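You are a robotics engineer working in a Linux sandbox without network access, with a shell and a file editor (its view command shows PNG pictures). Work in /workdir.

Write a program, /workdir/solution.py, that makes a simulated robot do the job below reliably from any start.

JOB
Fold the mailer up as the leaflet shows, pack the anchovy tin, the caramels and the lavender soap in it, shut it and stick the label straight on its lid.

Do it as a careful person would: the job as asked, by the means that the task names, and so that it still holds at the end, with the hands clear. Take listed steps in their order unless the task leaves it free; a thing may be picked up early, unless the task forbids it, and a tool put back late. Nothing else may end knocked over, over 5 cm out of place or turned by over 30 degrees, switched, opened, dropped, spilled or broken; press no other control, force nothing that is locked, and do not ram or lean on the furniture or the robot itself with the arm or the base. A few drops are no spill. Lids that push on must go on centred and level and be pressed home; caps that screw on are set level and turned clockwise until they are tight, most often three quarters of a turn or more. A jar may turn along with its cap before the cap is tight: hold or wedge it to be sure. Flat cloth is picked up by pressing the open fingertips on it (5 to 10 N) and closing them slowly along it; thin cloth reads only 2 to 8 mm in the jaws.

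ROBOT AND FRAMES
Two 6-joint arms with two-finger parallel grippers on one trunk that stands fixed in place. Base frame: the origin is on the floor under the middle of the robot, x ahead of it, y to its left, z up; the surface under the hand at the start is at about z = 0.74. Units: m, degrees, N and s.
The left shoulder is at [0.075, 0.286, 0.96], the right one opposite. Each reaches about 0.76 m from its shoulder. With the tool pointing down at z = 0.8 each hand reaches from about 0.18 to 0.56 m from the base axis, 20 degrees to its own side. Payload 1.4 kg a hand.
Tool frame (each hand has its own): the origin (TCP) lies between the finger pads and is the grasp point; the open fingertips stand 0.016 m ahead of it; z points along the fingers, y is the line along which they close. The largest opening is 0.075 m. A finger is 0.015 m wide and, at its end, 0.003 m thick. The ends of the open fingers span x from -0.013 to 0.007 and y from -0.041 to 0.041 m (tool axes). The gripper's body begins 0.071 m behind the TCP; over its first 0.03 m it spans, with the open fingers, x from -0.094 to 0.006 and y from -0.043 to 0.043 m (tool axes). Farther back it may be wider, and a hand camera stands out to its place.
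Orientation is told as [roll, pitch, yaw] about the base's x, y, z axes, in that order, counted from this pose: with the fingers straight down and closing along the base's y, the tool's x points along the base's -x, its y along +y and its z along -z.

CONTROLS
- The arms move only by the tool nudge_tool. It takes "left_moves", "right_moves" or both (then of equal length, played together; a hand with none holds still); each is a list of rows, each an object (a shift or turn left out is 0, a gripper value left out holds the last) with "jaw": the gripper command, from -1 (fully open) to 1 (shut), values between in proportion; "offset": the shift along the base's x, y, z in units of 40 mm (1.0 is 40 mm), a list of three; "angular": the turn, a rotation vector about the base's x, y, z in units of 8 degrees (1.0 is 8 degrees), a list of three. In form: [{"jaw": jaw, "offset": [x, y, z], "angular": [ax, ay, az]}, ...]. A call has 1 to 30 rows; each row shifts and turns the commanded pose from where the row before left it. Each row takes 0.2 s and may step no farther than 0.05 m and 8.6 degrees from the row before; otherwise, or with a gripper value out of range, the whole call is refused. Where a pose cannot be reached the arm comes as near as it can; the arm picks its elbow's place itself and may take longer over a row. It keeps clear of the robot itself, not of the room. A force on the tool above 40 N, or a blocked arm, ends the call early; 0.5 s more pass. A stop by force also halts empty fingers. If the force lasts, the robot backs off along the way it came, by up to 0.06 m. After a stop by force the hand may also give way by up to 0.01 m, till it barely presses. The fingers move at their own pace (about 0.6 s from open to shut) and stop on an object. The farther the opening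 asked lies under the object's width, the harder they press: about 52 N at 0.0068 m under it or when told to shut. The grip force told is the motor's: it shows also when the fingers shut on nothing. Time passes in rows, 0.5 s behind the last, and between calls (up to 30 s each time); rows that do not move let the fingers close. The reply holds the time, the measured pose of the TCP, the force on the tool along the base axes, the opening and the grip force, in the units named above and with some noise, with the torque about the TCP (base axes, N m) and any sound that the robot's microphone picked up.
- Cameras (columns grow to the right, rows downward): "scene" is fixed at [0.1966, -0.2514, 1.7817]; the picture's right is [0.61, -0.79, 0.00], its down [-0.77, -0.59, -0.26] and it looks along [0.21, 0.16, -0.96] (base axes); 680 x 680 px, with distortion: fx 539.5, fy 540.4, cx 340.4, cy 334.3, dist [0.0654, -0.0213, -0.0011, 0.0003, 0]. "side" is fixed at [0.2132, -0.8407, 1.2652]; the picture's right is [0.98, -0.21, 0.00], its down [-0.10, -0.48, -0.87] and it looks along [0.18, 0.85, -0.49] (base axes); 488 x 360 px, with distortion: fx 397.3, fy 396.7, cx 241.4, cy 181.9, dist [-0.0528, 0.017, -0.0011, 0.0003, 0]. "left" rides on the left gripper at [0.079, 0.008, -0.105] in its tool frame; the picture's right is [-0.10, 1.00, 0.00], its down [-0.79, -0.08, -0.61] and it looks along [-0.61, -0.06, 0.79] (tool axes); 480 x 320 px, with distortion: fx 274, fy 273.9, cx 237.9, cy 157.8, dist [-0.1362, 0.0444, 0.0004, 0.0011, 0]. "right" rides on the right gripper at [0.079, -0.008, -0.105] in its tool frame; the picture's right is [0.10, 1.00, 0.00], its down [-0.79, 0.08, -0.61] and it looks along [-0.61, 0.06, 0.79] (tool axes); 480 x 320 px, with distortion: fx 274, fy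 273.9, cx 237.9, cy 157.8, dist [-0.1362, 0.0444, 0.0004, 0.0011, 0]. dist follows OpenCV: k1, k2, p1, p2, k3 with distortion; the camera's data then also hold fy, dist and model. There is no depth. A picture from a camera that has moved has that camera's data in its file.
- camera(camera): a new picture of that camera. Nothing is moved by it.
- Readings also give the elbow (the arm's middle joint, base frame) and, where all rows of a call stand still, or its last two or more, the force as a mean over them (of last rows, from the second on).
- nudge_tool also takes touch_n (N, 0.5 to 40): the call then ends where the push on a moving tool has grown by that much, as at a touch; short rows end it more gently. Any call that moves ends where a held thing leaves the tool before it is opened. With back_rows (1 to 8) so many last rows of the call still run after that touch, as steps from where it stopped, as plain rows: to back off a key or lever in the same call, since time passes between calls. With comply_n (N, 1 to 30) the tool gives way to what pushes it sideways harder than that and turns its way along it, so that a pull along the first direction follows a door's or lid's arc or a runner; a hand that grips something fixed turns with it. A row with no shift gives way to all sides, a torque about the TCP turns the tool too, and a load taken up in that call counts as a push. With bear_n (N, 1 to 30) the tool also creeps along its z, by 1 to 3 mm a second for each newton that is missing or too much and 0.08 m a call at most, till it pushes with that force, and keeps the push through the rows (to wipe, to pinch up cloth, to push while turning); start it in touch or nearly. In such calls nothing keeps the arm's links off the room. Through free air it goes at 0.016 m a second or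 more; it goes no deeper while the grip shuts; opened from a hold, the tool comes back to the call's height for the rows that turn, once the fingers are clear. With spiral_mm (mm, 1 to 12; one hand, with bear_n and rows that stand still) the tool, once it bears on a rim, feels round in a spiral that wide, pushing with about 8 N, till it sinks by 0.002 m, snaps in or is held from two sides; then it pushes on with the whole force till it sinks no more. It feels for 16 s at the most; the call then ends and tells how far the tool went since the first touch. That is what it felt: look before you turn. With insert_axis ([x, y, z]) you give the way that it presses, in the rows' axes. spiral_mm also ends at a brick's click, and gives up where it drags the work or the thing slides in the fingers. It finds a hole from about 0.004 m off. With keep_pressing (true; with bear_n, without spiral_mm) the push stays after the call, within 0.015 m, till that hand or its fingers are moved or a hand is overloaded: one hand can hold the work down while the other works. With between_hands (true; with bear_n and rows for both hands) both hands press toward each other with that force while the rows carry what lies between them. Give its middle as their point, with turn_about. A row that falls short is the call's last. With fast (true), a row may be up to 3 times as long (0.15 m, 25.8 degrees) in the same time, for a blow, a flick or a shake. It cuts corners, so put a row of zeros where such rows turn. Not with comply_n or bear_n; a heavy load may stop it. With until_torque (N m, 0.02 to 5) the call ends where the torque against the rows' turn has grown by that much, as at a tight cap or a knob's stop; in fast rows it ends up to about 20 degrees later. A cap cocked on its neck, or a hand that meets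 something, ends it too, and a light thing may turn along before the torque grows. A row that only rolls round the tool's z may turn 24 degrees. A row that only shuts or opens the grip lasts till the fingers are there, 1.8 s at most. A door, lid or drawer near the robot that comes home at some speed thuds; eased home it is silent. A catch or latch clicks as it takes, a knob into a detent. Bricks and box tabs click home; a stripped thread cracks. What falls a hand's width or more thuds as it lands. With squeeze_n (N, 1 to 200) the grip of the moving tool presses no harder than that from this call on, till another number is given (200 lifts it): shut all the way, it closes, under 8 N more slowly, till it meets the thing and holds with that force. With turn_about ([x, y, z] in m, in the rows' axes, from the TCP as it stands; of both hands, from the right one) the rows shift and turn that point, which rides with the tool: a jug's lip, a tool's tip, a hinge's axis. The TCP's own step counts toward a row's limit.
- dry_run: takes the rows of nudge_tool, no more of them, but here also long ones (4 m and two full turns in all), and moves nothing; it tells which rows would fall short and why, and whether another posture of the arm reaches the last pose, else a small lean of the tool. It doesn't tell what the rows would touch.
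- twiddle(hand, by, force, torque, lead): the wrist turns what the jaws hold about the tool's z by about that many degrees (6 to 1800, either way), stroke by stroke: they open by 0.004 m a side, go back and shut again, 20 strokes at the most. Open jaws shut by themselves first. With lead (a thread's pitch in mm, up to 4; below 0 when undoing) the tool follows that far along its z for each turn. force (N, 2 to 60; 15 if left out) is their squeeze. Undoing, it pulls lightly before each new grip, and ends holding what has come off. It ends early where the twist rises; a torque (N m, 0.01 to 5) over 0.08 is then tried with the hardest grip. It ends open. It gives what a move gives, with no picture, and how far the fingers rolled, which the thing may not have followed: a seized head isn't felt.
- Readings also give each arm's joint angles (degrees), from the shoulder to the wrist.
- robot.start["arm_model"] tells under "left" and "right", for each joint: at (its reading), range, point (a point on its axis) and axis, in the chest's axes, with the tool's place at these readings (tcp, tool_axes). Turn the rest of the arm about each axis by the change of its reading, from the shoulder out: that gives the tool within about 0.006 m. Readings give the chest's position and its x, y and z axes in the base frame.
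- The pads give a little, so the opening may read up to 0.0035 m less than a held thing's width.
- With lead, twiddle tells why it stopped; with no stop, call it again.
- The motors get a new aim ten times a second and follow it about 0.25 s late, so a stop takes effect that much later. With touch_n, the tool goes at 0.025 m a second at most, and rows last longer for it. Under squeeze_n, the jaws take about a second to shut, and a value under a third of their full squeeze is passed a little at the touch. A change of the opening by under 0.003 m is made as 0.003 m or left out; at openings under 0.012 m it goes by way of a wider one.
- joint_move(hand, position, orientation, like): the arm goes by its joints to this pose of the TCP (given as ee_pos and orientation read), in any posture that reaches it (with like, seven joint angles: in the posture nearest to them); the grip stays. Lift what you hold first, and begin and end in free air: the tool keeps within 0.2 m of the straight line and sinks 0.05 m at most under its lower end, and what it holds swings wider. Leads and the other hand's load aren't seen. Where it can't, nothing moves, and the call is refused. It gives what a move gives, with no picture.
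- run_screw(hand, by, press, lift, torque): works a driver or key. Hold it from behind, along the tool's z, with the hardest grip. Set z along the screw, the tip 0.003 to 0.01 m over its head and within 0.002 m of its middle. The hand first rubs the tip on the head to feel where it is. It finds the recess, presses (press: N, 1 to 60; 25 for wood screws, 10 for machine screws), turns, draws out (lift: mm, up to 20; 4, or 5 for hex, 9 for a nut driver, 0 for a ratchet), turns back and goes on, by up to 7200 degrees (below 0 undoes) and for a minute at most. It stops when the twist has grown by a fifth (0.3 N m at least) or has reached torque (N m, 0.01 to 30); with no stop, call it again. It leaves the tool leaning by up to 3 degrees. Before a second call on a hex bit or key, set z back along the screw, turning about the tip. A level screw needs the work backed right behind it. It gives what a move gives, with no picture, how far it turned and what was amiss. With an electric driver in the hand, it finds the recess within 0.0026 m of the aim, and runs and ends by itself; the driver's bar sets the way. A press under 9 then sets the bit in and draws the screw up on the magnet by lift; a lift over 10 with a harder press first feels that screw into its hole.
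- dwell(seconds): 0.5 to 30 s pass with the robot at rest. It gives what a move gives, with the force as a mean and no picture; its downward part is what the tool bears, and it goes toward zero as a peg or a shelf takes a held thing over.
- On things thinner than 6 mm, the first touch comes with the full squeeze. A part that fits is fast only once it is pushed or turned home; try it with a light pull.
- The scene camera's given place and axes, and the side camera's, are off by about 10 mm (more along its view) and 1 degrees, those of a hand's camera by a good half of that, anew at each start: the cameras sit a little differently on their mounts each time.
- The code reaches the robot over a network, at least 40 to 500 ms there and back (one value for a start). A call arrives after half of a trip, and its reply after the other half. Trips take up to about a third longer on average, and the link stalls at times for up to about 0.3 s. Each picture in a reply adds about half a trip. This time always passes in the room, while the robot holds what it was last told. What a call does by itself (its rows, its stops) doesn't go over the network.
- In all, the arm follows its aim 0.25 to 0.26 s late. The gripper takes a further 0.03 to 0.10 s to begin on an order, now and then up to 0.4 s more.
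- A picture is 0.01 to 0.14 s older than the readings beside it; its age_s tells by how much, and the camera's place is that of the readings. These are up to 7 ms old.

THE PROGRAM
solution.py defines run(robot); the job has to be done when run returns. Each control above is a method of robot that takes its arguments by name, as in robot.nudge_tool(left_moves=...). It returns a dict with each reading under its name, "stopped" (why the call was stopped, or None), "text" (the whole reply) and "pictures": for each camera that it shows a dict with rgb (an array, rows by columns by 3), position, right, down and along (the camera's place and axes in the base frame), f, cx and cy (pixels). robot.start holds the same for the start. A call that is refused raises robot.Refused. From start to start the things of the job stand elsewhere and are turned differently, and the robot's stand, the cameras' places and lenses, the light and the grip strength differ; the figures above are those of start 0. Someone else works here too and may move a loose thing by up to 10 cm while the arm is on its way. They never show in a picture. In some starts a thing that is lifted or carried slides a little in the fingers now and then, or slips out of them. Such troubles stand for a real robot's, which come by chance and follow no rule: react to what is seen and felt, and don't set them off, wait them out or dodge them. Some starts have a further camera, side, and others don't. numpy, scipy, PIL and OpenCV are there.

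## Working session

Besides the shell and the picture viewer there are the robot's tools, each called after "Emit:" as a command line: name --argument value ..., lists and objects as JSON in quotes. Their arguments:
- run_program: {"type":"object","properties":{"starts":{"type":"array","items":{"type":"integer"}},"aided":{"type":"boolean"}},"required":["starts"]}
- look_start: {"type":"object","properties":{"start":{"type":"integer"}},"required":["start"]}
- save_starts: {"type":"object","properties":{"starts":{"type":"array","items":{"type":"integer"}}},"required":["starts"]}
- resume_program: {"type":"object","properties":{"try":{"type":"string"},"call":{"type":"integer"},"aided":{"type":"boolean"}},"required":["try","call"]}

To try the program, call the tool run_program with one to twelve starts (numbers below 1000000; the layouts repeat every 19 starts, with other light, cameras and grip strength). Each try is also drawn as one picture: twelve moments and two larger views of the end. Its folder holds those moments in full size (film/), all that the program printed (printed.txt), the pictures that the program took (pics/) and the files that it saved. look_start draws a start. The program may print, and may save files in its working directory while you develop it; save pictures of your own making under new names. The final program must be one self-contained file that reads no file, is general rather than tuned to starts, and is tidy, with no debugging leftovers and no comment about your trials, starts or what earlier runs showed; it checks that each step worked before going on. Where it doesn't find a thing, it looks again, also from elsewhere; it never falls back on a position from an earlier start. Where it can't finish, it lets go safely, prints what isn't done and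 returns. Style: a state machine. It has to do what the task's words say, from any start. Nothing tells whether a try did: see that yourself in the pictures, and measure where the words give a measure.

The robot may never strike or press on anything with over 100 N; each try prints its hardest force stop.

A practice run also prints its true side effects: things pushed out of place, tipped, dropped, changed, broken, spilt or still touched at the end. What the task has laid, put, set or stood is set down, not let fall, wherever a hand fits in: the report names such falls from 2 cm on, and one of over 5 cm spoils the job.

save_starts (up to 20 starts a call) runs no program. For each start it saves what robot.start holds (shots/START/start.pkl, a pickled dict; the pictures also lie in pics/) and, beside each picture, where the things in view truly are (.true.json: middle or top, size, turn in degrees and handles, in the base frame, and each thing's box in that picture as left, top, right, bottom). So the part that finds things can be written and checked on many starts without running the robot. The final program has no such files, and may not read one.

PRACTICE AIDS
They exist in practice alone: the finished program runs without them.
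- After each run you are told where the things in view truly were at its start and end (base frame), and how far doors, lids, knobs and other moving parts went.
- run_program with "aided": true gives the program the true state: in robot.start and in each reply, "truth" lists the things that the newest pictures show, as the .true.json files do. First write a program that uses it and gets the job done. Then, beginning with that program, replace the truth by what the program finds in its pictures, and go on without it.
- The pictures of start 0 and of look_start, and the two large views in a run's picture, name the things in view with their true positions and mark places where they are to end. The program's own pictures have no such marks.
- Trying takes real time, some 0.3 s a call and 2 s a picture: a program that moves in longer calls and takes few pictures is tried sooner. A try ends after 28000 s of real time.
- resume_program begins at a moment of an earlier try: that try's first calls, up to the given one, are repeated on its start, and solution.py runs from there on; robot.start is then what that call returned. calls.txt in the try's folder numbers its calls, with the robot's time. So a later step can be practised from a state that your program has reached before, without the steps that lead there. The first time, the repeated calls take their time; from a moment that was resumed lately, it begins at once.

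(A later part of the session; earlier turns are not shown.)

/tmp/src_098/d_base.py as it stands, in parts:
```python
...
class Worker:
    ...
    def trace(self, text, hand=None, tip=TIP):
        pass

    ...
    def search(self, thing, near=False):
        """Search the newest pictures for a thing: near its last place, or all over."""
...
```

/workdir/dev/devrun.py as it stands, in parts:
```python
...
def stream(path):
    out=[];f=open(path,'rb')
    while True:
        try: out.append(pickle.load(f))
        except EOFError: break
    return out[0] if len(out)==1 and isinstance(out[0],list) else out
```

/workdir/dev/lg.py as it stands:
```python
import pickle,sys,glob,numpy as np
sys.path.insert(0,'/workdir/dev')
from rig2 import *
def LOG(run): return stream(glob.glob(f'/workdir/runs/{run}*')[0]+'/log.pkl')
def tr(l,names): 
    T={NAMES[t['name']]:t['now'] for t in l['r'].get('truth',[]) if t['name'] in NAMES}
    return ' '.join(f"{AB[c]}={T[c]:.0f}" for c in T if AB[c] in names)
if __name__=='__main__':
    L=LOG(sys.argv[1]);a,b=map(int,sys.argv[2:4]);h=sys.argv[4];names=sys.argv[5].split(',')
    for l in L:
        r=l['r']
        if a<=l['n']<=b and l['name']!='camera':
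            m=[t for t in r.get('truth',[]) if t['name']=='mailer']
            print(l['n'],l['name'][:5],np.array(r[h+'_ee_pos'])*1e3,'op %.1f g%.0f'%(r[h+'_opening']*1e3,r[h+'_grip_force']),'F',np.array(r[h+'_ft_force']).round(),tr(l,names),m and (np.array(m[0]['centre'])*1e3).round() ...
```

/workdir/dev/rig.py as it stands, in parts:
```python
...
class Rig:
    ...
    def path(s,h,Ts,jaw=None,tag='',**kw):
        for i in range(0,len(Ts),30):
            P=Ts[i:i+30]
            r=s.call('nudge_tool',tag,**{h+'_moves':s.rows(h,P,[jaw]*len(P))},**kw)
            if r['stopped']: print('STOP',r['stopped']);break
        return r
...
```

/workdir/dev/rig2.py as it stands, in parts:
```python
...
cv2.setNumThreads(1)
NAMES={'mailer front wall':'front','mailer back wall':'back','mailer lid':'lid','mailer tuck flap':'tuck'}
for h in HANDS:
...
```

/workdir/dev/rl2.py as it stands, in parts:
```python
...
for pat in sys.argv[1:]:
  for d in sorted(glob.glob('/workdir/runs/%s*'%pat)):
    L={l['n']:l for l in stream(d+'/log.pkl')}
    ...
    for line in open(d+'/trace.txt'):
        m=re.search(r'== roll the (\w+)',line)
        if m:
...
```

```bash
cd /workdir; for s in 12 18; do echo "## $s"; f=runs/098_start$s/trace.txt; grep -E '== roll|rolled|drawn|pressed 10|pinched' $f | grep -v 'pinched 0.00[0-4]' | cut -c1-170 | head -44; done
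```

```text
## 12
  [550] pinched 0.0208 r [  -7.  -178.8   51.9] miss [5.  0.3 3.1] felt [ 0.4 -0.4  1.2]
  [567] == roll the right side in ('right', 8)
  [575] drawn l [-36.8 101.5  58.4] miss [ 7.8 -0.5  0.6] felt [ 1.7 -1.2 -9.2]
  [580] drawn l [ -0.9 103.2  55.6] miss [ 1.9 -2.2  2.4] felt [  0.6  -0.7 -17.5]
  [581] drawn l [ -0.7 103.7  54.1] miss [ 1.7 -2.7  2.9] felt [ -0.2  -0.8 -17.8]
  [588] rolled [150, 76, 189, 37] 0.0549 r [  -7.  -167.2   58.4] miss [-1.  -2.3 -1.9] felt [-0.3 -0.3  0.4]
  [589] rolled [122, 85, 161, 46] 0.0549 r [  -6.7 -140.1   67.7] miss [-1.3 -1.4 -2.2] felt [ 0.3  1.4 -0.9]
  [590] rolled [92, 85, 131, 46] 0.0549 r [  -9.1 -110.8   66. ] miss [ 1.1 -0.7 -0.5] felt [ 0.7  3.2 -2.8]
  [591] rolled [85, 76, 118, 44] 0.0465 r [  -9.1 -101.3   60.1] miss [ 1.1 -0.2 -0.1] felt [ 1.6  5.3 -8.8]
  [592] rolled [81, 66, 108, 42] 0.0361 r [-11.3 -91.   49.2] miss [ 3.3 -3.5  4.8] felt [-0.5  1.4 -8. ]
  [593] rolled [77, 55, 103, 38] 0.0308 r [-17.4 -88.5  39.3] miss [ 9.4 -1.5  7.2] felt [-0.2  0.4 -6.3]
  [594] rolled [74, 43, 103, 34] 0.0307 r [-19.2 -86.3  30.2] miss [13.2 -2.2  8.3] felt [ 0.9 -0.6 -4. ]
  [595] rolled [75, 31, 103, 30] 0.0278 r [-12.2 -87.9  21. ] miss [16.2 -1.1  9.5] felt [ 1.3 -1.4 -0.8]
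  [597] pressed 10 0.038 [-2.   0.3 23.2] r [-35.  -85.4  68.5] miss [7.  1.4 4.5] felt [  6.    2.1 -28.8]
  [599] pinched 0.0086 r [-29.4 -95.1  76.7] miss [1.4 1.1 4.3] felt [-1.2 -0.6  2.2]
  [601] pinched 0.0088 r [-28.3 -92.1  80.2] miss [ 0.3 -1.9 -0.2] felt [-2.2 -1.9  4.4]
  [602] pressed 10 0.0095 [-3.8 -6.9 13.7] r [-28.9 -91.5  74.2] miss [ 0.9 -2.5  0.8] felt [-3.5 -1.9 -2.7]
  [655] pinched 0.0239 l [ -5.8 178.4  51.8] miss [3.8 0.1 3.2] felt [-0.5  0.5  0.6]
  [672] == roll the left side in ('left', 8)
  [685] rolled [150, 76, 189, 37] 0.055 l [ -8.  168.   57.8] miss [-0.   1.5 -1.3] felt [ 0.4 -0.6 -0. ]
  [686] rolled [122, 85, 161, 46] 0.055 l [ -8.  139.6  66.7] miss [ 0.   1.9 -1.2] felt [-0.1 -0.5 -0. ]
  [687] rolled [92, 85, 131, 46] 0.055 l [-11.1 108.8  66.3] miss [ 3.1  2.7 -0.8] felt [ 0.2 -1.4 -1.5]
  [688] rolled [85, 76, 118, 44] 0.0452 l [-11.4  99.4  59.1] miss [3.4 2.1 0.9] felt [ 0.1 -2.  -5.5]
  [689] rolled [81, 66, 108, 42] 0.0361 l [-13.8  92.3  46.1] miss [5.8 2.2 7.9] felt [-1.  -0.5 -6. ]
  [690] rolled [77, 55, 103, 38] 0.0306 l [-22.   89.   33.4] miss [14.   1.  13.1] felt [-1.   1.5 -3.3]
  [691] rolled [74, 43, 103, 34] 0.0306 l [-22.4  86.4  29.1] miss [16.4  2.1  9.4] felt [ 0.8  1.1 -3.4]
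  [692] rolled [75, 31, 103, 30] 0.0277 l [-12.9  87.5  21.9] miss [16.9  1.5  8.6] felt [ 1.6  1.4 -0.8]
  [694] pressed 10 0.0378 [-2.3  0.3 21.7] l [-35.6  86.1  67.7] miss [ 7.6 -2.1  5.3] felt [  5.8  -2.  -28.8]
  [696] pinched 0.0086 l [-30.8  95.3  76.3] miss [ 2.8 -1.3  4.7] felt [-1.3  0.9  3.8]
  [698] pinched 0.009 l [-30.1  91.8  79.4] miss [2.1 2.2 0.6] felt [-0.9  1.7  3.4]
  [699] pressed 10 0.0094 [-5.5  6.7 13.9] l [-30.9  91.8  74.7] miss [2.9 2.2 0.3] felt [-1.8  1.4 -3.9]
## 18
  [562] pinched 0.0157 r [  -7.6 -182.7   47.7] miss [5.6 4.2 7.3] felt [-0.6 -0.5  1. ]
  [579] == roll the right side in ('right', 8)
  [587] drawn l [-36.1 100.3  58.8] miss [7.1 0.7 0.2] felt [ 1.5 -1.4 -9.9]
  [592] drawn l [  5.1 102.2  56.2] miss [-4.1 -1.2  1.8] felt [ -0.8   0.4 -16.8]
  [593] drawn l [  4.5 102.9  53.8] miss [-3.5 -1.9  3.2] felt [ -0.7   1.4 -14.7]
  [600] rolled [150, 76, 189, 37] 0.0555 r [  -6.7 -166.3   58.5] miss [-1.3 -3.2 -2. ] felt [-0.7 -1.   0.9]
  [601] rolled [122, 85, 161, 46] 0.0554 r [  -6.8 -139.9   69.4] miss [-1.2 -1.6 -3.9] felt [ 0.6  2.3 -1.9]
  [602] rolled [92, 85, 131, 46] 0.0554 r [  -8.9 -109.9   66. ] miss [ 0.9 -1.6 -0.5] felt [-0.4  1.  -0.7]
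  [603] rolled [85, 76, 118, 44] 0.0458 r [ -10.  -100.6   60.7] miss [ 2.  -0.9 -0.7] felt [ 1.4  4.7 -7.7]
  [604] rolled [81, 66, 108, 42] 0.0367 r [-11.  -90.6  51.6] miss [ 3.  -3.9  2.4] felt [  1.    4.1 -10.9]
  [605] rolled [77, 55, 103, 38] 0.0311 r [-20.  -89.   32.4] miss [12.  -1.  14.1] felt [-1.3 -2.4 -1.9]
  [606] rolled [74, 43, 103, 34] 0.031 r [-21.1 -87.9  26. ] miss [15.1 -0.6 12.5] felt [ 0.5 -1.7 -2.3]
  [607] rolled [75, 31, 103, 30] 0.0281 r [-11.6 -86.7  22.1] miss [15.6 -2.3  8.4] felt [ 1.2 -1.7 -0. ]
  [609] pressed 10 0.038 [-1.2  0.4 19.9] r [-33.7 -84.5  67.4] miss [5.7 0.5 5.6] felt [  2.1   0.4 -22.4]
  [611] pinched 0.0087 r [-29.8 -94.3  77.1] miss [1.8 0.3 3.9] felt [ 0.5  0.  -0. ]
  [613] pinched 0.0093 r [-29.5 -91.7  82.2] miss [ 1.5 -2.3 -2.2] felt [-0.6 -1.6  1.9]
  [614] pressed 10 0.0101 [-2.8 -4.3  9. ] r [-30.7 -91.4  73.4] miss [ 2.7 -2.6  1.6] felt [-0.4 -0.7 -7.1]
  [735] pinched 0.0111 l [ -5.7 179.6  52.4] miss [ 3.7 -1.1  2.6] felt [ 0.4 -0.3  0.6]
  [752] == roll the left side in ('left', 15)
  [765] rolled [150, 76, 189, 37] 0.055 l [ -9.6 167.8  55.5] miss [1.6 1.7 1. ] felt [-0.4  0.1  0.8]
  [766] rolled [122, 85, 161, 46] 0.055 l [-10.4 138.8  64. ] miss [2.4 2.7 1.5] felt [-0.4 -0.3  0. ]
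  [767] rolled [92, 85, 131, 46] 0.0548 l [-13.6 111.8  61.8] miss [ 5.6 -0.3  3.7] felt [ 0.9 -3.2 -2.1]
  [768] rolled [85, 76, 118, 44] 0.0458 l [-14.  103.1  58. ] miss [ 6.  -1.6  2. ] felt [ 1.2 -5.  -7.9]
  [769] rolled [81, 66, 108, 42] 0.0366 l [-21.6  90.1  42.5] miss [13.6  4.4 11.5] felt [-2.4  1.9 -3.6]
  [770] rolled [77, 55, 103, 38] 0.0312 l [-30.7  87.8  31.8] miss [22.7  2.2 14.7] felt [-0.8  1.6 -2.7]
  [771] rolled [74, 43, 103, 34] 0.0309 l [-28.4  86.3  27.3] miss [22.4  2.2 11.2] felt [ 2.   0.4 -4.4]
  [772] rolled [75, 31, 103, 30] 0.0281 l [-17.4  87.6  20.6] miss [21.4  1.4  9.9] felt [ 2.9  1.1 -2.6]
  [774] pressed 10 0.0382 [-3.8 -0.8 25.8] l [-39.5  85.6  67.9] miss [11.5 -1.6  5.1] felt [  9.5  -1.8 -32.2]
  [776] pinched 0.0087 l [-33.5  96.3  78.1] miss [ 5.5 -2.3  2.9] felt [-1.   0.7  1.6]
  [778] pinched 0.0093 l [-29.   92.1  81.4] miss [ 1.   1.9 -1.4] felt [-2.2  1.8  3.8]
  [779] pressed 10 0.0099 [-6.5  5.8 16.7] l [-29.7  89.9  77.5] miss [ 1.7  4.1 -2.5] felt [ 0.2  0.8 -8.4]
```

```bash
cd /workdir/dev; cat > rl3.py <<'E'
"""For each roll: walls, ears and top/inner at stops"""
import sys,glob,re,pickle,numpy as np
sys.path.insert(0,'/workdir/dev')
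from lg import *
def ang(r):
    T={NAMES[t['name']]:t['now'] for t in r.get('truth',[]) if t['name'] in NAMES}
    return T
for pat in sys.argv[1:]:
  for d in sorted(glob.glob('/workdir/runs/%s*'%pat)):
    L={l['n']:l for l in stream(d+'/log.pkl')}
    side=None;out=[];seen=set()
    for line in open(d+'/trace.txt'):
        m=re.search(r'== roll the (\w+)',line)
        if m:
            if out: print(' '.join(out))
            side=m[1] if m[1] not in seen else None;seen.add(m[1]);out=[d[-11:].replace('_start','_').strip('/'),side[0].upper()] if side else []
        elif '== ' in line: side=None
        m=re.match(r'\s*\[(\d+)\] rolled \[(150|85|81|77|75)\b.*\] [\d.]+ [lr] \[(.*?)\] miss',line)
        if side and m:
            n=int(m[1]);T=ang(L[n]['r'])
            g=lambda k,f='%.0f':f%T[k] if k in T else '?'
            out.append(f"| F{g('front','%.1f')} B{g('back','%.1f')} {g(side+' top')}/{g(side+' inner')}"+(f" e{g(side+' front ear')},{g(side+' back ear')} L{g('lid')}" if m[2] in('75',) else ''))
    if out: print(' '.join(out))
E
python rl3.py 098 097 096 095
```

```text
098_1 R | F? B? 12/13 | F? B? 32/28 | F? B? 89/30 | F? B? 98/43 | F89.7 B? 98/59 e90,90 L?
098_1 L | F? B? 1/16 | F? B? 38/30 | F? B? 98/28 | F? B? 98/44 | F? B? 98/60 e89,90 L?
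098_12 R | F? B? 1/26 | F? B? 18/53 | F? B? 55/64 | F? B? 71/71 | F91.0 B? 73/86 e90,90 L?
098_12 L | F? B? 5/23 | F? B? 27/46 | F? B? 80/44 | F? B? 96/50 | F? B? 98/60 e90,90 L?
098_14 R | F? B? 10/18 | F? B? 2/-6 | F? B92.3 9/2 | F? B92.3 9/2 | F87.9 B92.3 14/12 e?,? L-3
098_15 R | F? B? 1/27 | F? B? 15/58 | F? B? 37/98 | F? B? 36/113 | F90.3 B? 32/127 e90,90 L?
098_16 R | F? B? 1/17 | F? B? 28/36 | F? B? 67/38 | F? B? 70/63 | F89.8 B? 73/86 e90,90 L?
098_16 L | F? B? 5/22 | F? B? 35/43 | F? B? 84/44 | F? B? 98/49 | F? B? 98/62 e90,90 L?
098_17 R | F? B92.1 3/21 | F? B? 32/40 | F? B? 66/45 | F91.2 B? 79/61 | F91.3 B? 76/83 e90,90 L?
098_18 R | F? B? 1/19 | F? B? 24/39 | F? B? 66/40 | F88.8 B? 85/65 | F88.9 B? 84/74 e89,90 L?
098_18 L | F? B? 5/24 | F? B? 37/38 | F? B? 87/42 | F? B? 98/49 | F? B? 98/61 e90,90 L?
098_3 R | F? B92.3 1/16 | F? B91.7 25/33 | F? B91.5 67/34 | F89.9 B? 69/55 | F90.0 B? 71/86 e90,90 L?
098_3 L | F89.3 B? 5/24 | F89.3 B? 30/45 | F89.3 B? 86/45 | F89.3 B? 98/48 | F89.3 B87.8 98/61 e90,89 L?
098_6 R | F? B? 4/23 | F? B? 18/54 | F? B? 20/110 | F? B? 18/127 | F90.9 B? 18/137 e90,90 L?
098_7 R | F? B? 3/22 | F? B? 21/45 | F? B? 66/47 | F? B? 72/73 | F88.9 B? 76/83 e89,90 L?
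098_7 L | F? B? 6/23 | F? B? 27/42 | F? B? 82/41 | F? B? 95/41 | F? B? 98/59 e89,90 L?
097_6 R | F? B? 4/24 | F? B? 22/49 | F? B? 66/51 | F? B? 72/67 | F88.1 B? 77/82 e89,90 L?
096_6 R | F? B? 4/24 | F? B? 19/51 | F? B? 60/61 | F? B? 74/68 | F87.8 B? 76/83 e89,90 L?
095_0 R | F? B? 4/16 | F? B? 30/31 | F? B? 83/32 | F? B? 90/43 | F? B? 94/60 e90,90 L?
095_0 L | F? B? 5/22 | F? B? 29/42 | F? B? 82/40 | F? B? 98/43 | F? B? 98/61 e90,90 L?
095_10 R | F? B? 8/20 | F? B? 26/40 | F? B? 65/43 | F? B? 71/64 | F? B? 80/77 e90,90 L?
095_10 L | F? B? 4/14 | F? B? 36/27 | F? B? 95/25 | F? B? 99/38 | F? B? 98/59 e90,90 L?
095_11 R | F? B? 5/26 | F? B? 28/51 | F? B? 75/51 | F? B? 87/56 | F? B? 90/68 e89,89 L?
095_11 L | F? B? 5/25 | F? B? 26/50 | F? B? 81/49 | F? B? 95/54 | F? B? 98/61 e90,90 L?
095_2 R | F? B? 4/22 | F? B? 32/42 | F? B? 67/43 | F? B? 77/66 | F? B? 88/72 e90,90 L?
095_2 L | F? B? 6/20 | F? B? 26/41 | F? B? 87/40 | F? B? 98/49 | F? B? 98/62 e90,90 L?
095_3 R | F? B? 4/26 | F84.8 B? 26/50 | F84.7 B? 72/50 | F84.7 B? 86/57 | F84.7 B84.5 92/66 e90,90 L?
095_3 L | F88.0 B? 1/26 | F? B? 28/49 | F? B? 81/48 | F88.1 B? 96/52 | F88.1 B? 98/62 e90,90 L?
095_6 R | F? B? 4/24 | F? B? 24/48 | F? B? 68/50 | F? B? 75/61 | F? B? 72/86 e89,89 L?
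095_7 R | F? B? 1/23 | F? B? 18/49 | F? B? 64/52 | F? B? 71/76 | F? B? 75/84 e89,89 L?
095_7 L | F? B? 5/24 | F? B? 38/43 | F? B? 88/42 | F? B? 95/47 | F? B? 98/60 e89,89 L?
095_8 R | F? B? 7/20 | F? B? 30/38 | F? B? 77/38 | F? B? 88/48 | F? B? 91/68 e89,89 L?
095_8 L | F? B? 7/21 | F? B? 30/41 | F? B? 86/40 | F? B? 98/47 | F? B? 98/60 e89,89 L?
095_9 R | F? B? 3/25 | F? B? 30/43 | F? B? 77/44 | F? B? 87/52 | F? B? 90/66 e90,90 L?
095_9 L | F? B? 1/27 | F? B? 37/48 | F? B? 81/51 | F? B? 90/59 | F? B? 98/62 e90,90 L?
```

```bash
cd /workdir/dev; cat > rl4.py <<'E'
"""For each roll: walls (from any panel that shows them) at the stops"""
import sys,glob,re,pickle,numpy as np
sys.path.insert(0,'/workdir/dev')
from lg import *
def walls(r,yaw):
    W={}
    for t in r.get('truth',[]):
        w=t['name'].split()
        if w[-1]=='ear' and abs(t['axis'][2])>0.3:
            a=np.array(t['axis'])*np.sign(t['axis'][2]);y=np.radians(yaw+90)
            W.setdefault(w[2][0].upper(),np.degrees(np.arctan2(a[2],(a[0]*np.cos(y)+a[1]*np.sin(y))*(1 if w[2]=='back' else -1))))
    for t in r.get('truth',[]):
        if t['name'] in('mailer front wall','mailer back wall'): W[t['name'][7].upper()]=t['now']
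    return W
for pat in sys.argv[1:]:
  for d in sorted(glob.glob('/workdir/runs/%s*'%pat)):
    LL=stream(d+'/log.pkl');L={l['n']:l for l in LL};yaw={};y=0
    for l in LL:
        for t in l['r'].get('truth',[]):
            if t['name']=='mailer': y=t['yaw']
        yaw[l['n']]=y
    side=None;out=[];seen=set()
    for line in open(d+'/trace.txt'):
        m=re.search(r'== roll the (\w+)',line)
        if m:
            if out: print(' '.join(out))
            side=m[1] if m[1] not in seen else None;seen.add(m[1]);out=[d[-11:].replace('_start','_').strip('/'),side[0].upper()] if side else []
        elif '== ' in line: side=None
        m=re.match(r'\s*\[(\d+)\] rolled \[(150|85|81|77|75)\b.*\] [\d.]+ [lr] \[(.*?)\] miss',line)
        if side and m:
            n=int(m[1]);r=L[n]['r'];T={NAMES[t['name']]:t['now'] for t in r.get('truth',[]) if t['name'] in NAMES};W=walls(r,yaw[n])
            g=lambda k,f='%.0f':f%T[k] if k in T else '?'
            out.append(f"| {' '.join(f'{k}{v:.1f}' for k,v in sorted(W.items()))} {g(side+' top')}/{g(side+' inner')}")
    if out: print(' '.join(out))
E
python rl4.py 098 097 096 095; python - <<'E'
import sys;sys.path.insert(0,'/workdir/dev')
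from lg import *
L=LOG('098_start12')
for l in L:
    if l['n']==594:
        for t in l['r']['truth']: print({k:(np.round(v,4).tolist() if isinstance(v,(list,float)) else v) for k,v in t.items()})
E
```

```text
098_1 R | B90.6 F89.4 12/13 | B90.6 F89.4 32/28 | B90.6 F89.4 89/30 | B90.6 F89.4 98/43 | B90.6 F89.7 98/59
098_1 L | B88.9 F87.6 1/16 | B88.9 F87.6 38/30 | B88.9 F88.2 98/28 | B88.9 F88.2 98/44 | B88.9 F88.2 98/60
098_12 R | B92.3 F90.6 1/26 | B91.7 F90.6 18/53 | B91.7 F90.6 55/64 | B91.1 F91.1 71/71 | B91.1 F91.0 73/86
098_12 L | B88.3 F90.0 5/23 | B88.3 F90.0 27/46 | B88.3 F90.0 80/44 | B88.3 F90.0 96/50 | B88.3 F90.0 98/60
098_14 R | B92.3 F88.3 10/18 | B92.3 F90.6 2/-6 | B92.3 F91.1 9/2 | B92.3 F91.1 9/2 | B92.3 F87.9 14/12
098_15 R | B91.7 F90.0 1/27 | B91.7 F90.0 15/58 | B91.7 F90.0 37/98 | B91.7 F90.0 36/113 | B91.7 F90.3 32/127
098_16 R | B91.7 F89.4 1/17 | B91.7 F89.4 28/36 | B91.1 F90.0 67/38 | B91.1 F90.0 70/63 | B91.1 F89.8 73/86
098_16 L | B88.3 F90.0 5/22 | B88.3 F90.0 35/43 | B88.3 F90.0 84/44 | B88.3 F90.0 98/49 | B88.3 F90.0 98/62
098_17 R | B92.1 F91.1 3/21 | B91.7 F91.1 32/40 | B91.1 F91.1 66/45 | B91.1 F91.2 79/61 | B91.1 F91.3 76/83
098_18 R | B92.3 F88.3 1/19 | B91.7 F88.3 24/39 | B91.7 F88.9 66/40 | B91.1 F88.8 85/65 | B91.1 F88.9 84/74
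098_18 L | B88.9 F87.7 5/24 | B88.9 F87.7 37/38 | B88.9 F87.7 87/42 | B88.9 F87.7 98/49 | B88.9 F87.7 98/61
098_3 R | B92.3 F90.0 1/16 | B91.7 F90.0 25/33 | B91.5 F90.0 67/34 | B91.1 F89.9 69/55 | B91.1 F90.0 71/86
098_3 L | B87.7 F89.3 5/24 | B87.7 F89.3 30/45 | B87.7 F89.3 86/45 | B87.7 F89.3 98/48 | B87.8 F89.3 98/61
098_6 R | B92.3 F90.6 4/23 | B91.7 F90.6 18/54 | B91.7 F90.6 20/110 | B91.7 F90.6 18/127 | B91.7 F90.9 18/137
098_7 R | B91.7 F88.3 3/22 | B91.1 F88.9 21/45 | B91.1 F88.9 66/47 | B91.1 F88.9 72/73 | B91.1 F88.9 76/83
098_7 L | B90.0 F87.7 6/23 | B90.0 F87.7 27/42 | B90.0 F87.7 82/41 | B90.0 F87.7 95/41 | B90.0 F87.7 98/59
097_6 R | B91.7 F88.3 4/24 | B91.1 F88.3 22/49 | B91.1 F88.3 66/51 | B91.1 F88.3 72/67 | B91.1 F88.1 77/82
096_6 R | B91.7 F87.7 4/24 | B91.7 F87.7 19/51 | B91.1 F87.7 60/61 | B91.1 F87.7 74/68 | B91.1 F87.8 76/83
095_0 R | B84.2 F85.4 4/16 | B82.5 F84.2 30/31 | B83.7 F84.2 83/32 | B84.3 F84.3 90/43 | B84.9 F84.9 94/60
095_0 L | B88.3 F87.7 5/22 | B88.3 F87.7 29/42 | B88.3 F87.7 82/40 | B88.3 F87.7 98/43 | B88.3 F88.3 98/61
095_10 R | B83.7 F84.9 8/20 | B82.0 F83.1 26/40 | B82.0 F83.1 65/43 | B82.5 F83.1 71/64 | B83.7 F83.7 80/77
095_10 L | B87.7 F87.7 4/14 | B87.7 F87.7 36/27 | B87.7 F87.7 95/25 | B87.7 F87.7 99/38 | B87.7 F88.3 98/59
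095_11 R | B85.4 F84.3 5/26 | B84.2 F83.1 28/51 | B84.2 F83.1 75/51 | B84.2 F83.7 87/56 | B84.3 F84.3 90/68
095_11 L | B87.7 F87.7 5/25 | B87.7 F87.7 26/50 | B87.7 F87.7 81/49 | B87.7 F87.7 95/54 | B87.7 F87.7 98/61
095_2 R | B83.6 F86.5 4/22 | B82.5 F85.4 32/42 | B82.5 F85.4 67/43 | B83.1 F85.4 77/66 | B84.2 F85.4 88/72
095_2 L | B87.7 F88.3 6/20 | B87.7 F88.3 26/41 | B87.7 F88.3 87/40 | B87.7 F88.3 98/49 | B87.7 F88.3 98/62
095_3 R | B84.9 F86.0 4/26 | B82.5 F84.8 26/50 | B83.1 F84.7 72/50 | B83.7 F84.7 86/57 | B84.5 F84.7 92/66
095_3 L | B87.7 F88.0 1/26 | B87.7 F88.3 28/49 | B87.7 F88.3 81/48 | B87.7 F88.1 96/52 | B87.7 F88.1 98/62
095_6 R | B82.5 F85.4 4/24 | B80.8 F83.7 24/48 | B80.8 F83.7 68/50 | B81.4 F83.7 75/61 | B82.0 F83.7 72/86
095_7 R | B83.1 F84.3 1/23 | B81.9 F83.6 18/49 | B81.9 F83.6 64/52 | B83.1 F83.6 71/76 | B83.1 F83.6 75/84
095_7 L | B88.3 F87.7 5/24 | B88.3 F87.7 38/43 | B88.3 F87.7 88/42 | B88.3 F87.7 95/47 | B88.3 F87.7 98/60
095_8 R | B84.9 F85.4 7/20 | B83.1 F84.2 30/38 | B83.1 F84.2 77/38 | B83.7 F84.2 88/48 | B84.3 F84.3 91/68
095_8 L | B87.7 F87.7 7/21 | B87.7 F87.7 30/41 | B87.7 F87.7 86/40 | B87.7 F88.3 98/47 | B87.7 F88.3 98/60
095_9 R | B84.9 F86.0 3/25 | B83.1 F84.2 30/43 | B83.1 F84.2 77/44 | B83.7 F84.2 87/52 | B84.3 F84.3 90/66
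095_9 L | B87.7 F88.3 1/27 | B87.7 F88.3 37/48 | B87.7 F88.3 81/51 | B87.7 F88.3 90/59 | B87.7 F88.3 98/62
{'name': 'mailer', 'centre': [0.406, 0.002, 0.741], 'size': [0.196, 0.118, 0.003], 'yaw': -90.0, 'tilt': 0, 'foot_top_z': [0.74, 0.743]}
{'name': 'anchovy tin', 'centre': [0.534, 0.307, 0.749], 'size': [0.092, 0.048, 0.018], 'yaw': -177.0, 'tilt': 0, 'foot_top_z': [0.74, 0.758]}
{'name': 'mailer inside', 'top': [0.41, 0.002, 0.743], 'size': [0.152, 0.091], 'yaw': -90.0}
{'name': 'caramels', 'centre': [0.347, 0.4, 0.749], 'size': [0.085, 0.042, 0.018], 'yaw': -127.0, 'tilt': 0, 'foot_top_z': [0.74, 0.758]}
{'name': 'lavender soap', 'centre': [0.506, -0.458, 0.749], 'size': [0.062, 0.04, 0.018], 'yaw': 83.0, 'tilt': 0, 'foot_top_z': [0.74, 0.758]}
{'name': 'label', 'centre': [0.666, -0.265, 0.815], 'size': [0.091, 0.092, 0.0], 'yaw': -121.0, 'tilt': 0, 'foot_top_z': [0.814, 0.816]}
{'name': 'mailer right front ear', 'centre': [0.374, -0.093, 0.771], 'handles': [[0.394, -0.093, 0.767]], 'moves': 'turns', 'axis': [0.02, 0.0, 1.0], 'pivot': [0.348, -0.092, 0.774], 'now': 89.5, 'shut_open': [90.0, 0.0]}
{'name': 'mailer right outer wall', 'centre': [0.406, -0.096, 0.773], 'moves': 'turns', 'axis': [-1.0, 0.0, 0.0], 'pivot': [0.406, -0.096, 0.741], 'now': 89.4, 'shut_open': [90.0, 0.0]}
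{'name': 'mailer right inner wall', 'centre': [0.406, -0.074, 0.78], 'handles': [[0.406, -0.063, 0.76]], 'moves': 'turns', 'axis': [-1.0, 0.0, 0.0], 'pivot': [0.406, -0.09, 0.807], 'now': 78.1, 'shut_open': [90.0, 0.0]}
{'name': 'mailer right wall top', 'centre': [0.406, -0.093, 0.806], 'moves': 'turns', 'axis': [-1.0, 0.0, 0.0], 'pivot': [0.406, -0.096, 0.804], 'now': 72.2, 'shut_open': [90.0, 0.0]}
{'name': 'mailer left back ear', 'centre': [0.439, 0.103, 0.771], 'handles': [[0.418, 0.107, 0.767]], 'moves': 'turns', 'axis': [-0.02, 0.0, 1.0], 'pivot': [0.464, 0.097, 0.774], 'now': 78.0, 'shut_open': [90.0, 0.0]}
{'name': 'mailer left front ear', 'centre': [0.374, 0.1, 0.771], 'handles': [[0.394, 0.102, 0.767]], 'moves': 'turns', 'axis': [-0.02, 0.0, -1.0], 'pivot': [0.347, 0.097, 0.774], 'now': 84.3, 'shut_open': [90.0, 0.0]}
{'name': 'mailer right back ear', 'centre': [0.438, -0.093, 0.771], 'handles': [[0.417, -0.093, 0.767]], 'moves': 'turns', 'axis': [0.02, 0.0, -1.0], 'pivot': [0.464, -0.092, 0.774], 'now': 89.5, 'shut_open': [90.0, 0.0]}
{'name': 'mailer left lid wing', 'centre': [0.464, 0.113, 0.863], 'handles': [[0.464, 0.136, 0.875]], 'moves': 'turns', 'axis': [0.0, 0.0, 1.0], 'pivot': [0.464, 0.09, 0.86], 'now': -1.1, 'shut_open': [90.0, 0.0]}
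{'name': 'mailer left outer wall', 'centre': [0.406, 0.133, 0.742], 'moves': 'turns', 'axis': [1.0, 0.0, 0.0], 'pivot': [0.406, 0.101, 0.741], 'now': 0.3, 'shut_open': [90.0, 0.0]}
{'name': 'mailer front wall', 'centre': [0.348, 0.002, 0.773], 'moves': 'turns', 'axis': [0.0, 1.0, 0.0], 'pivot': [0.347, 0.002, 0.741], 'now': 90.9, 'shut_open': [90.0, 0.0]}
```

```bash
cd /workdir/dev; cat wl.py | head -30; python wl.py 098; python wl.py 095; diff /tmp/src_095/e_fold.py ../src/e_fold.py
```

```text
"""true wall and ear angles at the start of each step: wl.py RUN"""
import glob,sys,re
sys.path.insert(0,'/workdir/dev')
from devrun import stream
N={'F':'front wall','B':'back wall','rf':'right front ear','lf':'left front ear','rb':'right back ear','lb':'left back ear'}
for d in sorted(glob.glob(f'/workdir/runs/{sys.argv[1]}*')):
    steps={int(m[1]):m[2] for m in re.finditer(r'\[(\d+)\] == (.*?) \(',open(d+'/trace.txt').read())}
    cur={};out=[];last={};mx={}
    for l in stream(d+'/log.pkl'):
        if not isinstance(l,dict) or 'r' not in l: continue
        for t in l['r'].get('truth',[]):
            for k,v in N.items():
                if t['name']=='mailer '+v: cur[k]=t['now'];mx[k]=max(mx.get(k,0),t['now'])
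        if l['n'] in steps:
            ch=' '.join(f"{k}{v:.0f}"+(f"^{mx[k]:.0f}" if mx[k]>100 else '') for k,v in cur.items() if abs(v-last.get(k,0))>1.5);last.update({k:v for k,v in cur.items() if abs(v-last.get(k,0))>1.5});mx={k:0 for k in mx}
            nm=''.join(w[0] for w in steps[l['n']].split() if w not in('the','in','up','and'))
            out.append(f"{ch} >{nm}")
            if 'roll' in steps[l['n']] and len(sys.argv)<3: break
    print(d.split('/')[-1],' '.join(out))
098_start1  >cfbw B28 F43 >rbw B52^100 >sbw rb-9 lb-9 >sfw rf-9 B86 F86^144 lf-9 >frfe rf84^142 B80 F81 >flfe B70 lf85^143 >frbe rb83^140 B76 >flbe lb82^140 >rrs  >rrs  >rrs  >rrs
098_start12  >cfbw F41 B32 >rbw B53^101 >sbw rb-13 lb-13 >sfw rf-19 lf-19 F89^150 B88 >frfe rf84^141 F82 >flfe lf84^143 >frbe rf75 rb82^139 B79 >flbe B76 lb83^141 >rrs rf84 >rrs
098_start13 
098_start14  >cfbw F43 B31 >rbw B52^100 >sbw rb-13 B88 lb-13 >sfw rf-13 F87^146 lf-13 >frfe rf85^143 F82 >flfe lf84^142 >frbe rb80^135 B79 >flbe lb84^142 >rrs  >rrs
098_start15  >cfbw F41 B32 >rbw B53^101 >sbw rb-12 B58 lb-12 >sfw rf-16 F88^148 B88 lf-16 >frfe rf84^141 F83 >flfe B85 lf85^143 >frbe rb83^140 B78 >flbe lb82^139 >rrs  >rrs
098_start16  >cfbw B32 F4 >cfbw F44 >rbw B52^100 >sbw lb-20 rb-20 >sfw B90 lf-13 F87^146 rf-13 >frfe B83 F81 rf83^141 >flfe lf86^144 >frbe B80 rb81^138 >flbe lb82^140 >rrs  >rrs
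098_start17  >cfbw F44 B32 >rbw B48^101 >sbw lb-12 B54 rb-12 >sfw rf-19 F89^150 lf-19 B88 >frfe rf83^141 F83 >flfe lf82^139 >frbe B78 rb84^142 >flbe lb81^138 >rrs  >rrs
098_start18  >cfbw F39 B33 >rbw B52^100 >sbw rb-12 lb-12 >sfw rf-13 F87^147 lf-13 B87 >frfe rf84^142 F82 B82 >flfe lf84^142 B80 >frbe rf82 rb82^138 B77 >flbe lb82^138 >rrs rf84 >rrs
098_start3  >cfbw B31 F44 >rbw B53^101 >sbw lb-13 B88 rb-13 >sfw lf-17 F88^149 rf-17 >frfe F84 rf82^138 >flfe lf84^142 F82 >frbe B79 rb81^137 >flbe lb82^138 >rrs  >rrs
098_start4  >cfbw  >cfbw
098_start6  >cfbw F46 B32 >rbw B47 >sbw lb-14 B52 rb-14 >sfw lf-19 rf-19 F89^150 B88 >frfe rf84^142 F83 >flfe lf84^142 >frbe B79 rb82^138 >flbe lb83^141 B77 >rrs  >rrs
098_start7  >cfbw F48 B32 >rbw B48 >sbw lb-11 B53 rb-11 >sfw lf-11 F86^145 B87 rf-11 >frfe F82 rf84^141 >flfe lf86^144 F80 B83 >frbe B80 rb82^139 >flbe lb82^138 B77 >rrs  >rrs
095_start0  >cfbw F44 B32 >rbw B52^100 >sbw rb-8 lb-8 >sfw rf-7 F85^143 lf-7 B85 >frfe rf84^142 F79 >flfe lf85^144 >frbe rf80 rb82^138 B76 >flbe lb81^137 >rrs rf84 >rrs
095_start1  >cfbw  >cfbw
095_start10  >cfbw F39 B33 >rbw B48^101 >sbw lb-5 rb-5 >sfw lf-2 F84^142 B84 rf-2 >frfe F80 rf83^141 >flfe lf85^143 >frbe B76 rb82^138 >flbe lb82^139 >rrs  >rrs
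095_start11  >cfbw B32 F42 >rbw B46 >sbw lb-13 B88 rb-13 >sfw F84^142 >frfe F78 rf84^141 >flfe B85 lf87^146 >frbe B79 rb82^138 >flbe lb84^142 B76 >rrs  >rrs
095_start13 
095_start2  >cfbw B33 F38 >rbw B52^100 >sbw lb-8 rb-8 >sfw rf-13 B84 lf-13 F87^146 >frfe rf83^141 F83 >flfe B79 lf83^141 >frbe B77 rb81^137 >flbe lb84^142 B75 >rrs  >rrs
095_start3  >cfbw B32 F7 >cfbw  >cfbw B30 F41 >rbw B52^100 >sbw lb-7 B85^125 rb-7 >sfw lf-9 F86^144 rf-9 >frfe F82 rf84^142 >flfe lf85^143 >frbe B76 rb82^139 >flbe lb81^137 >rrs  >rrs
095_start4  >cfbw  >cfbw  >cfbw  >cfbw
095_start6  >cfbw F42 B32 >rbw B48^101 >sbw lb-5 B53 rb-5 >sfw lf-9 rf-9 F85^144 B84 >frfe rf83^141 F81 >flfe lf83^141 >frbe B77 rb80^136 >flbe lb85^144 B75 >rrs  >rrs
095_start7  >cfbw F44 B33 >rbw B48^100 >sbw lb-7 B55 rb-7 >sfw F84^141 B85 >frfe F79 rf84^142 >flfe lf83^140 F76 B80 >frbe B75 rb81^137 >flbe lb82^138 >rrs  >rrs
095_start8  >cfbw F42 B31 >rbw B53^101 >sbw rb-6 lb-6 >sfw lf-9 rf-9 F85^144 B84 >frfe rf83^141 F81 >flfe lf84^143 B80 >frbe rb83^140 B76 >flbe lb82^138 >rrs  >rrs
095_start9  >cfbw F42 B33 >rbw B52 >sbw B87 rb-12 lb-12 >sfw F86^145 rf-11 lf-11 >frfe F81 rf83^140 >flfe lf85^143 >frbe B79 rb81^138 >flbe lb85^144 >rrs  >rrs
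35c35
<     def on_side(hand, x, twist):
---
>     def on_side(hand, x, twist, lean=43):
37c37
<         return tip_at([x, SIDE[hand] * 0.092, 0.067], rz(-SIDE[hand] * twist) @ sided(hand, 90, 0, -43), FLANK)
---
>         return tip_at([x, SIDE[hand] * 0.092, 0.067], rz(-SIDE[hand] * twist) @ sided(hand, 90, 0, -lean), FLANK)
355,356c355
<         self.angles.update(front=87.0, back=86.0)
<         self.let_go(hand)
---
>         self.angles.update(front=89.0, back=88.0)
371,373c370,373
<         if helper not in self.locked:
<             self.draw_ears(helper, twist)
<         self.hold_side(helper, twist)
---
>         if self.angles[hand + " top"] + self.angles[hand + " inner"] > 70:
>             stops[1:5] = [[150, 82, 195, 36, 0, 0, -8, 24], [118, 94, 166, 42, 0, 0, -8, 24], [88, 94, 136, 42, -0.5, 0, -8, 24],
>                           [62, 94, 107, 42, -1.5, 0, -8, 24], [72, 78, 106, 42, -3, -4, -8, 24]]
>         (self.hold_side if helper in self.locked else self.draw_ears)(helper, twist)
387c387
<         self.go(hand, station(stops[6])[0], station(stops[3])[0], station(stops[2])[0], step=0.012, jaw=jaws_at(0.04))
---
>         self.go(hand, *[station(stops[k])[0] for k in (-3, 3, 2)], step=0.012, jaw=jaws_at(0.04))
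404a405,407
>         self.go(hand, shifted(over(0.073, 0), 0.01 * inward), step=0.002, push=-20 * UP, rest=15)
>         self.trace(f"pressed 10 {arm.opening} {arm.force}", hand, PALM)
>         self.go(hand, shifted(over(0.079, 0), 0.01 * inward), step=0.002, push=-UP)
```

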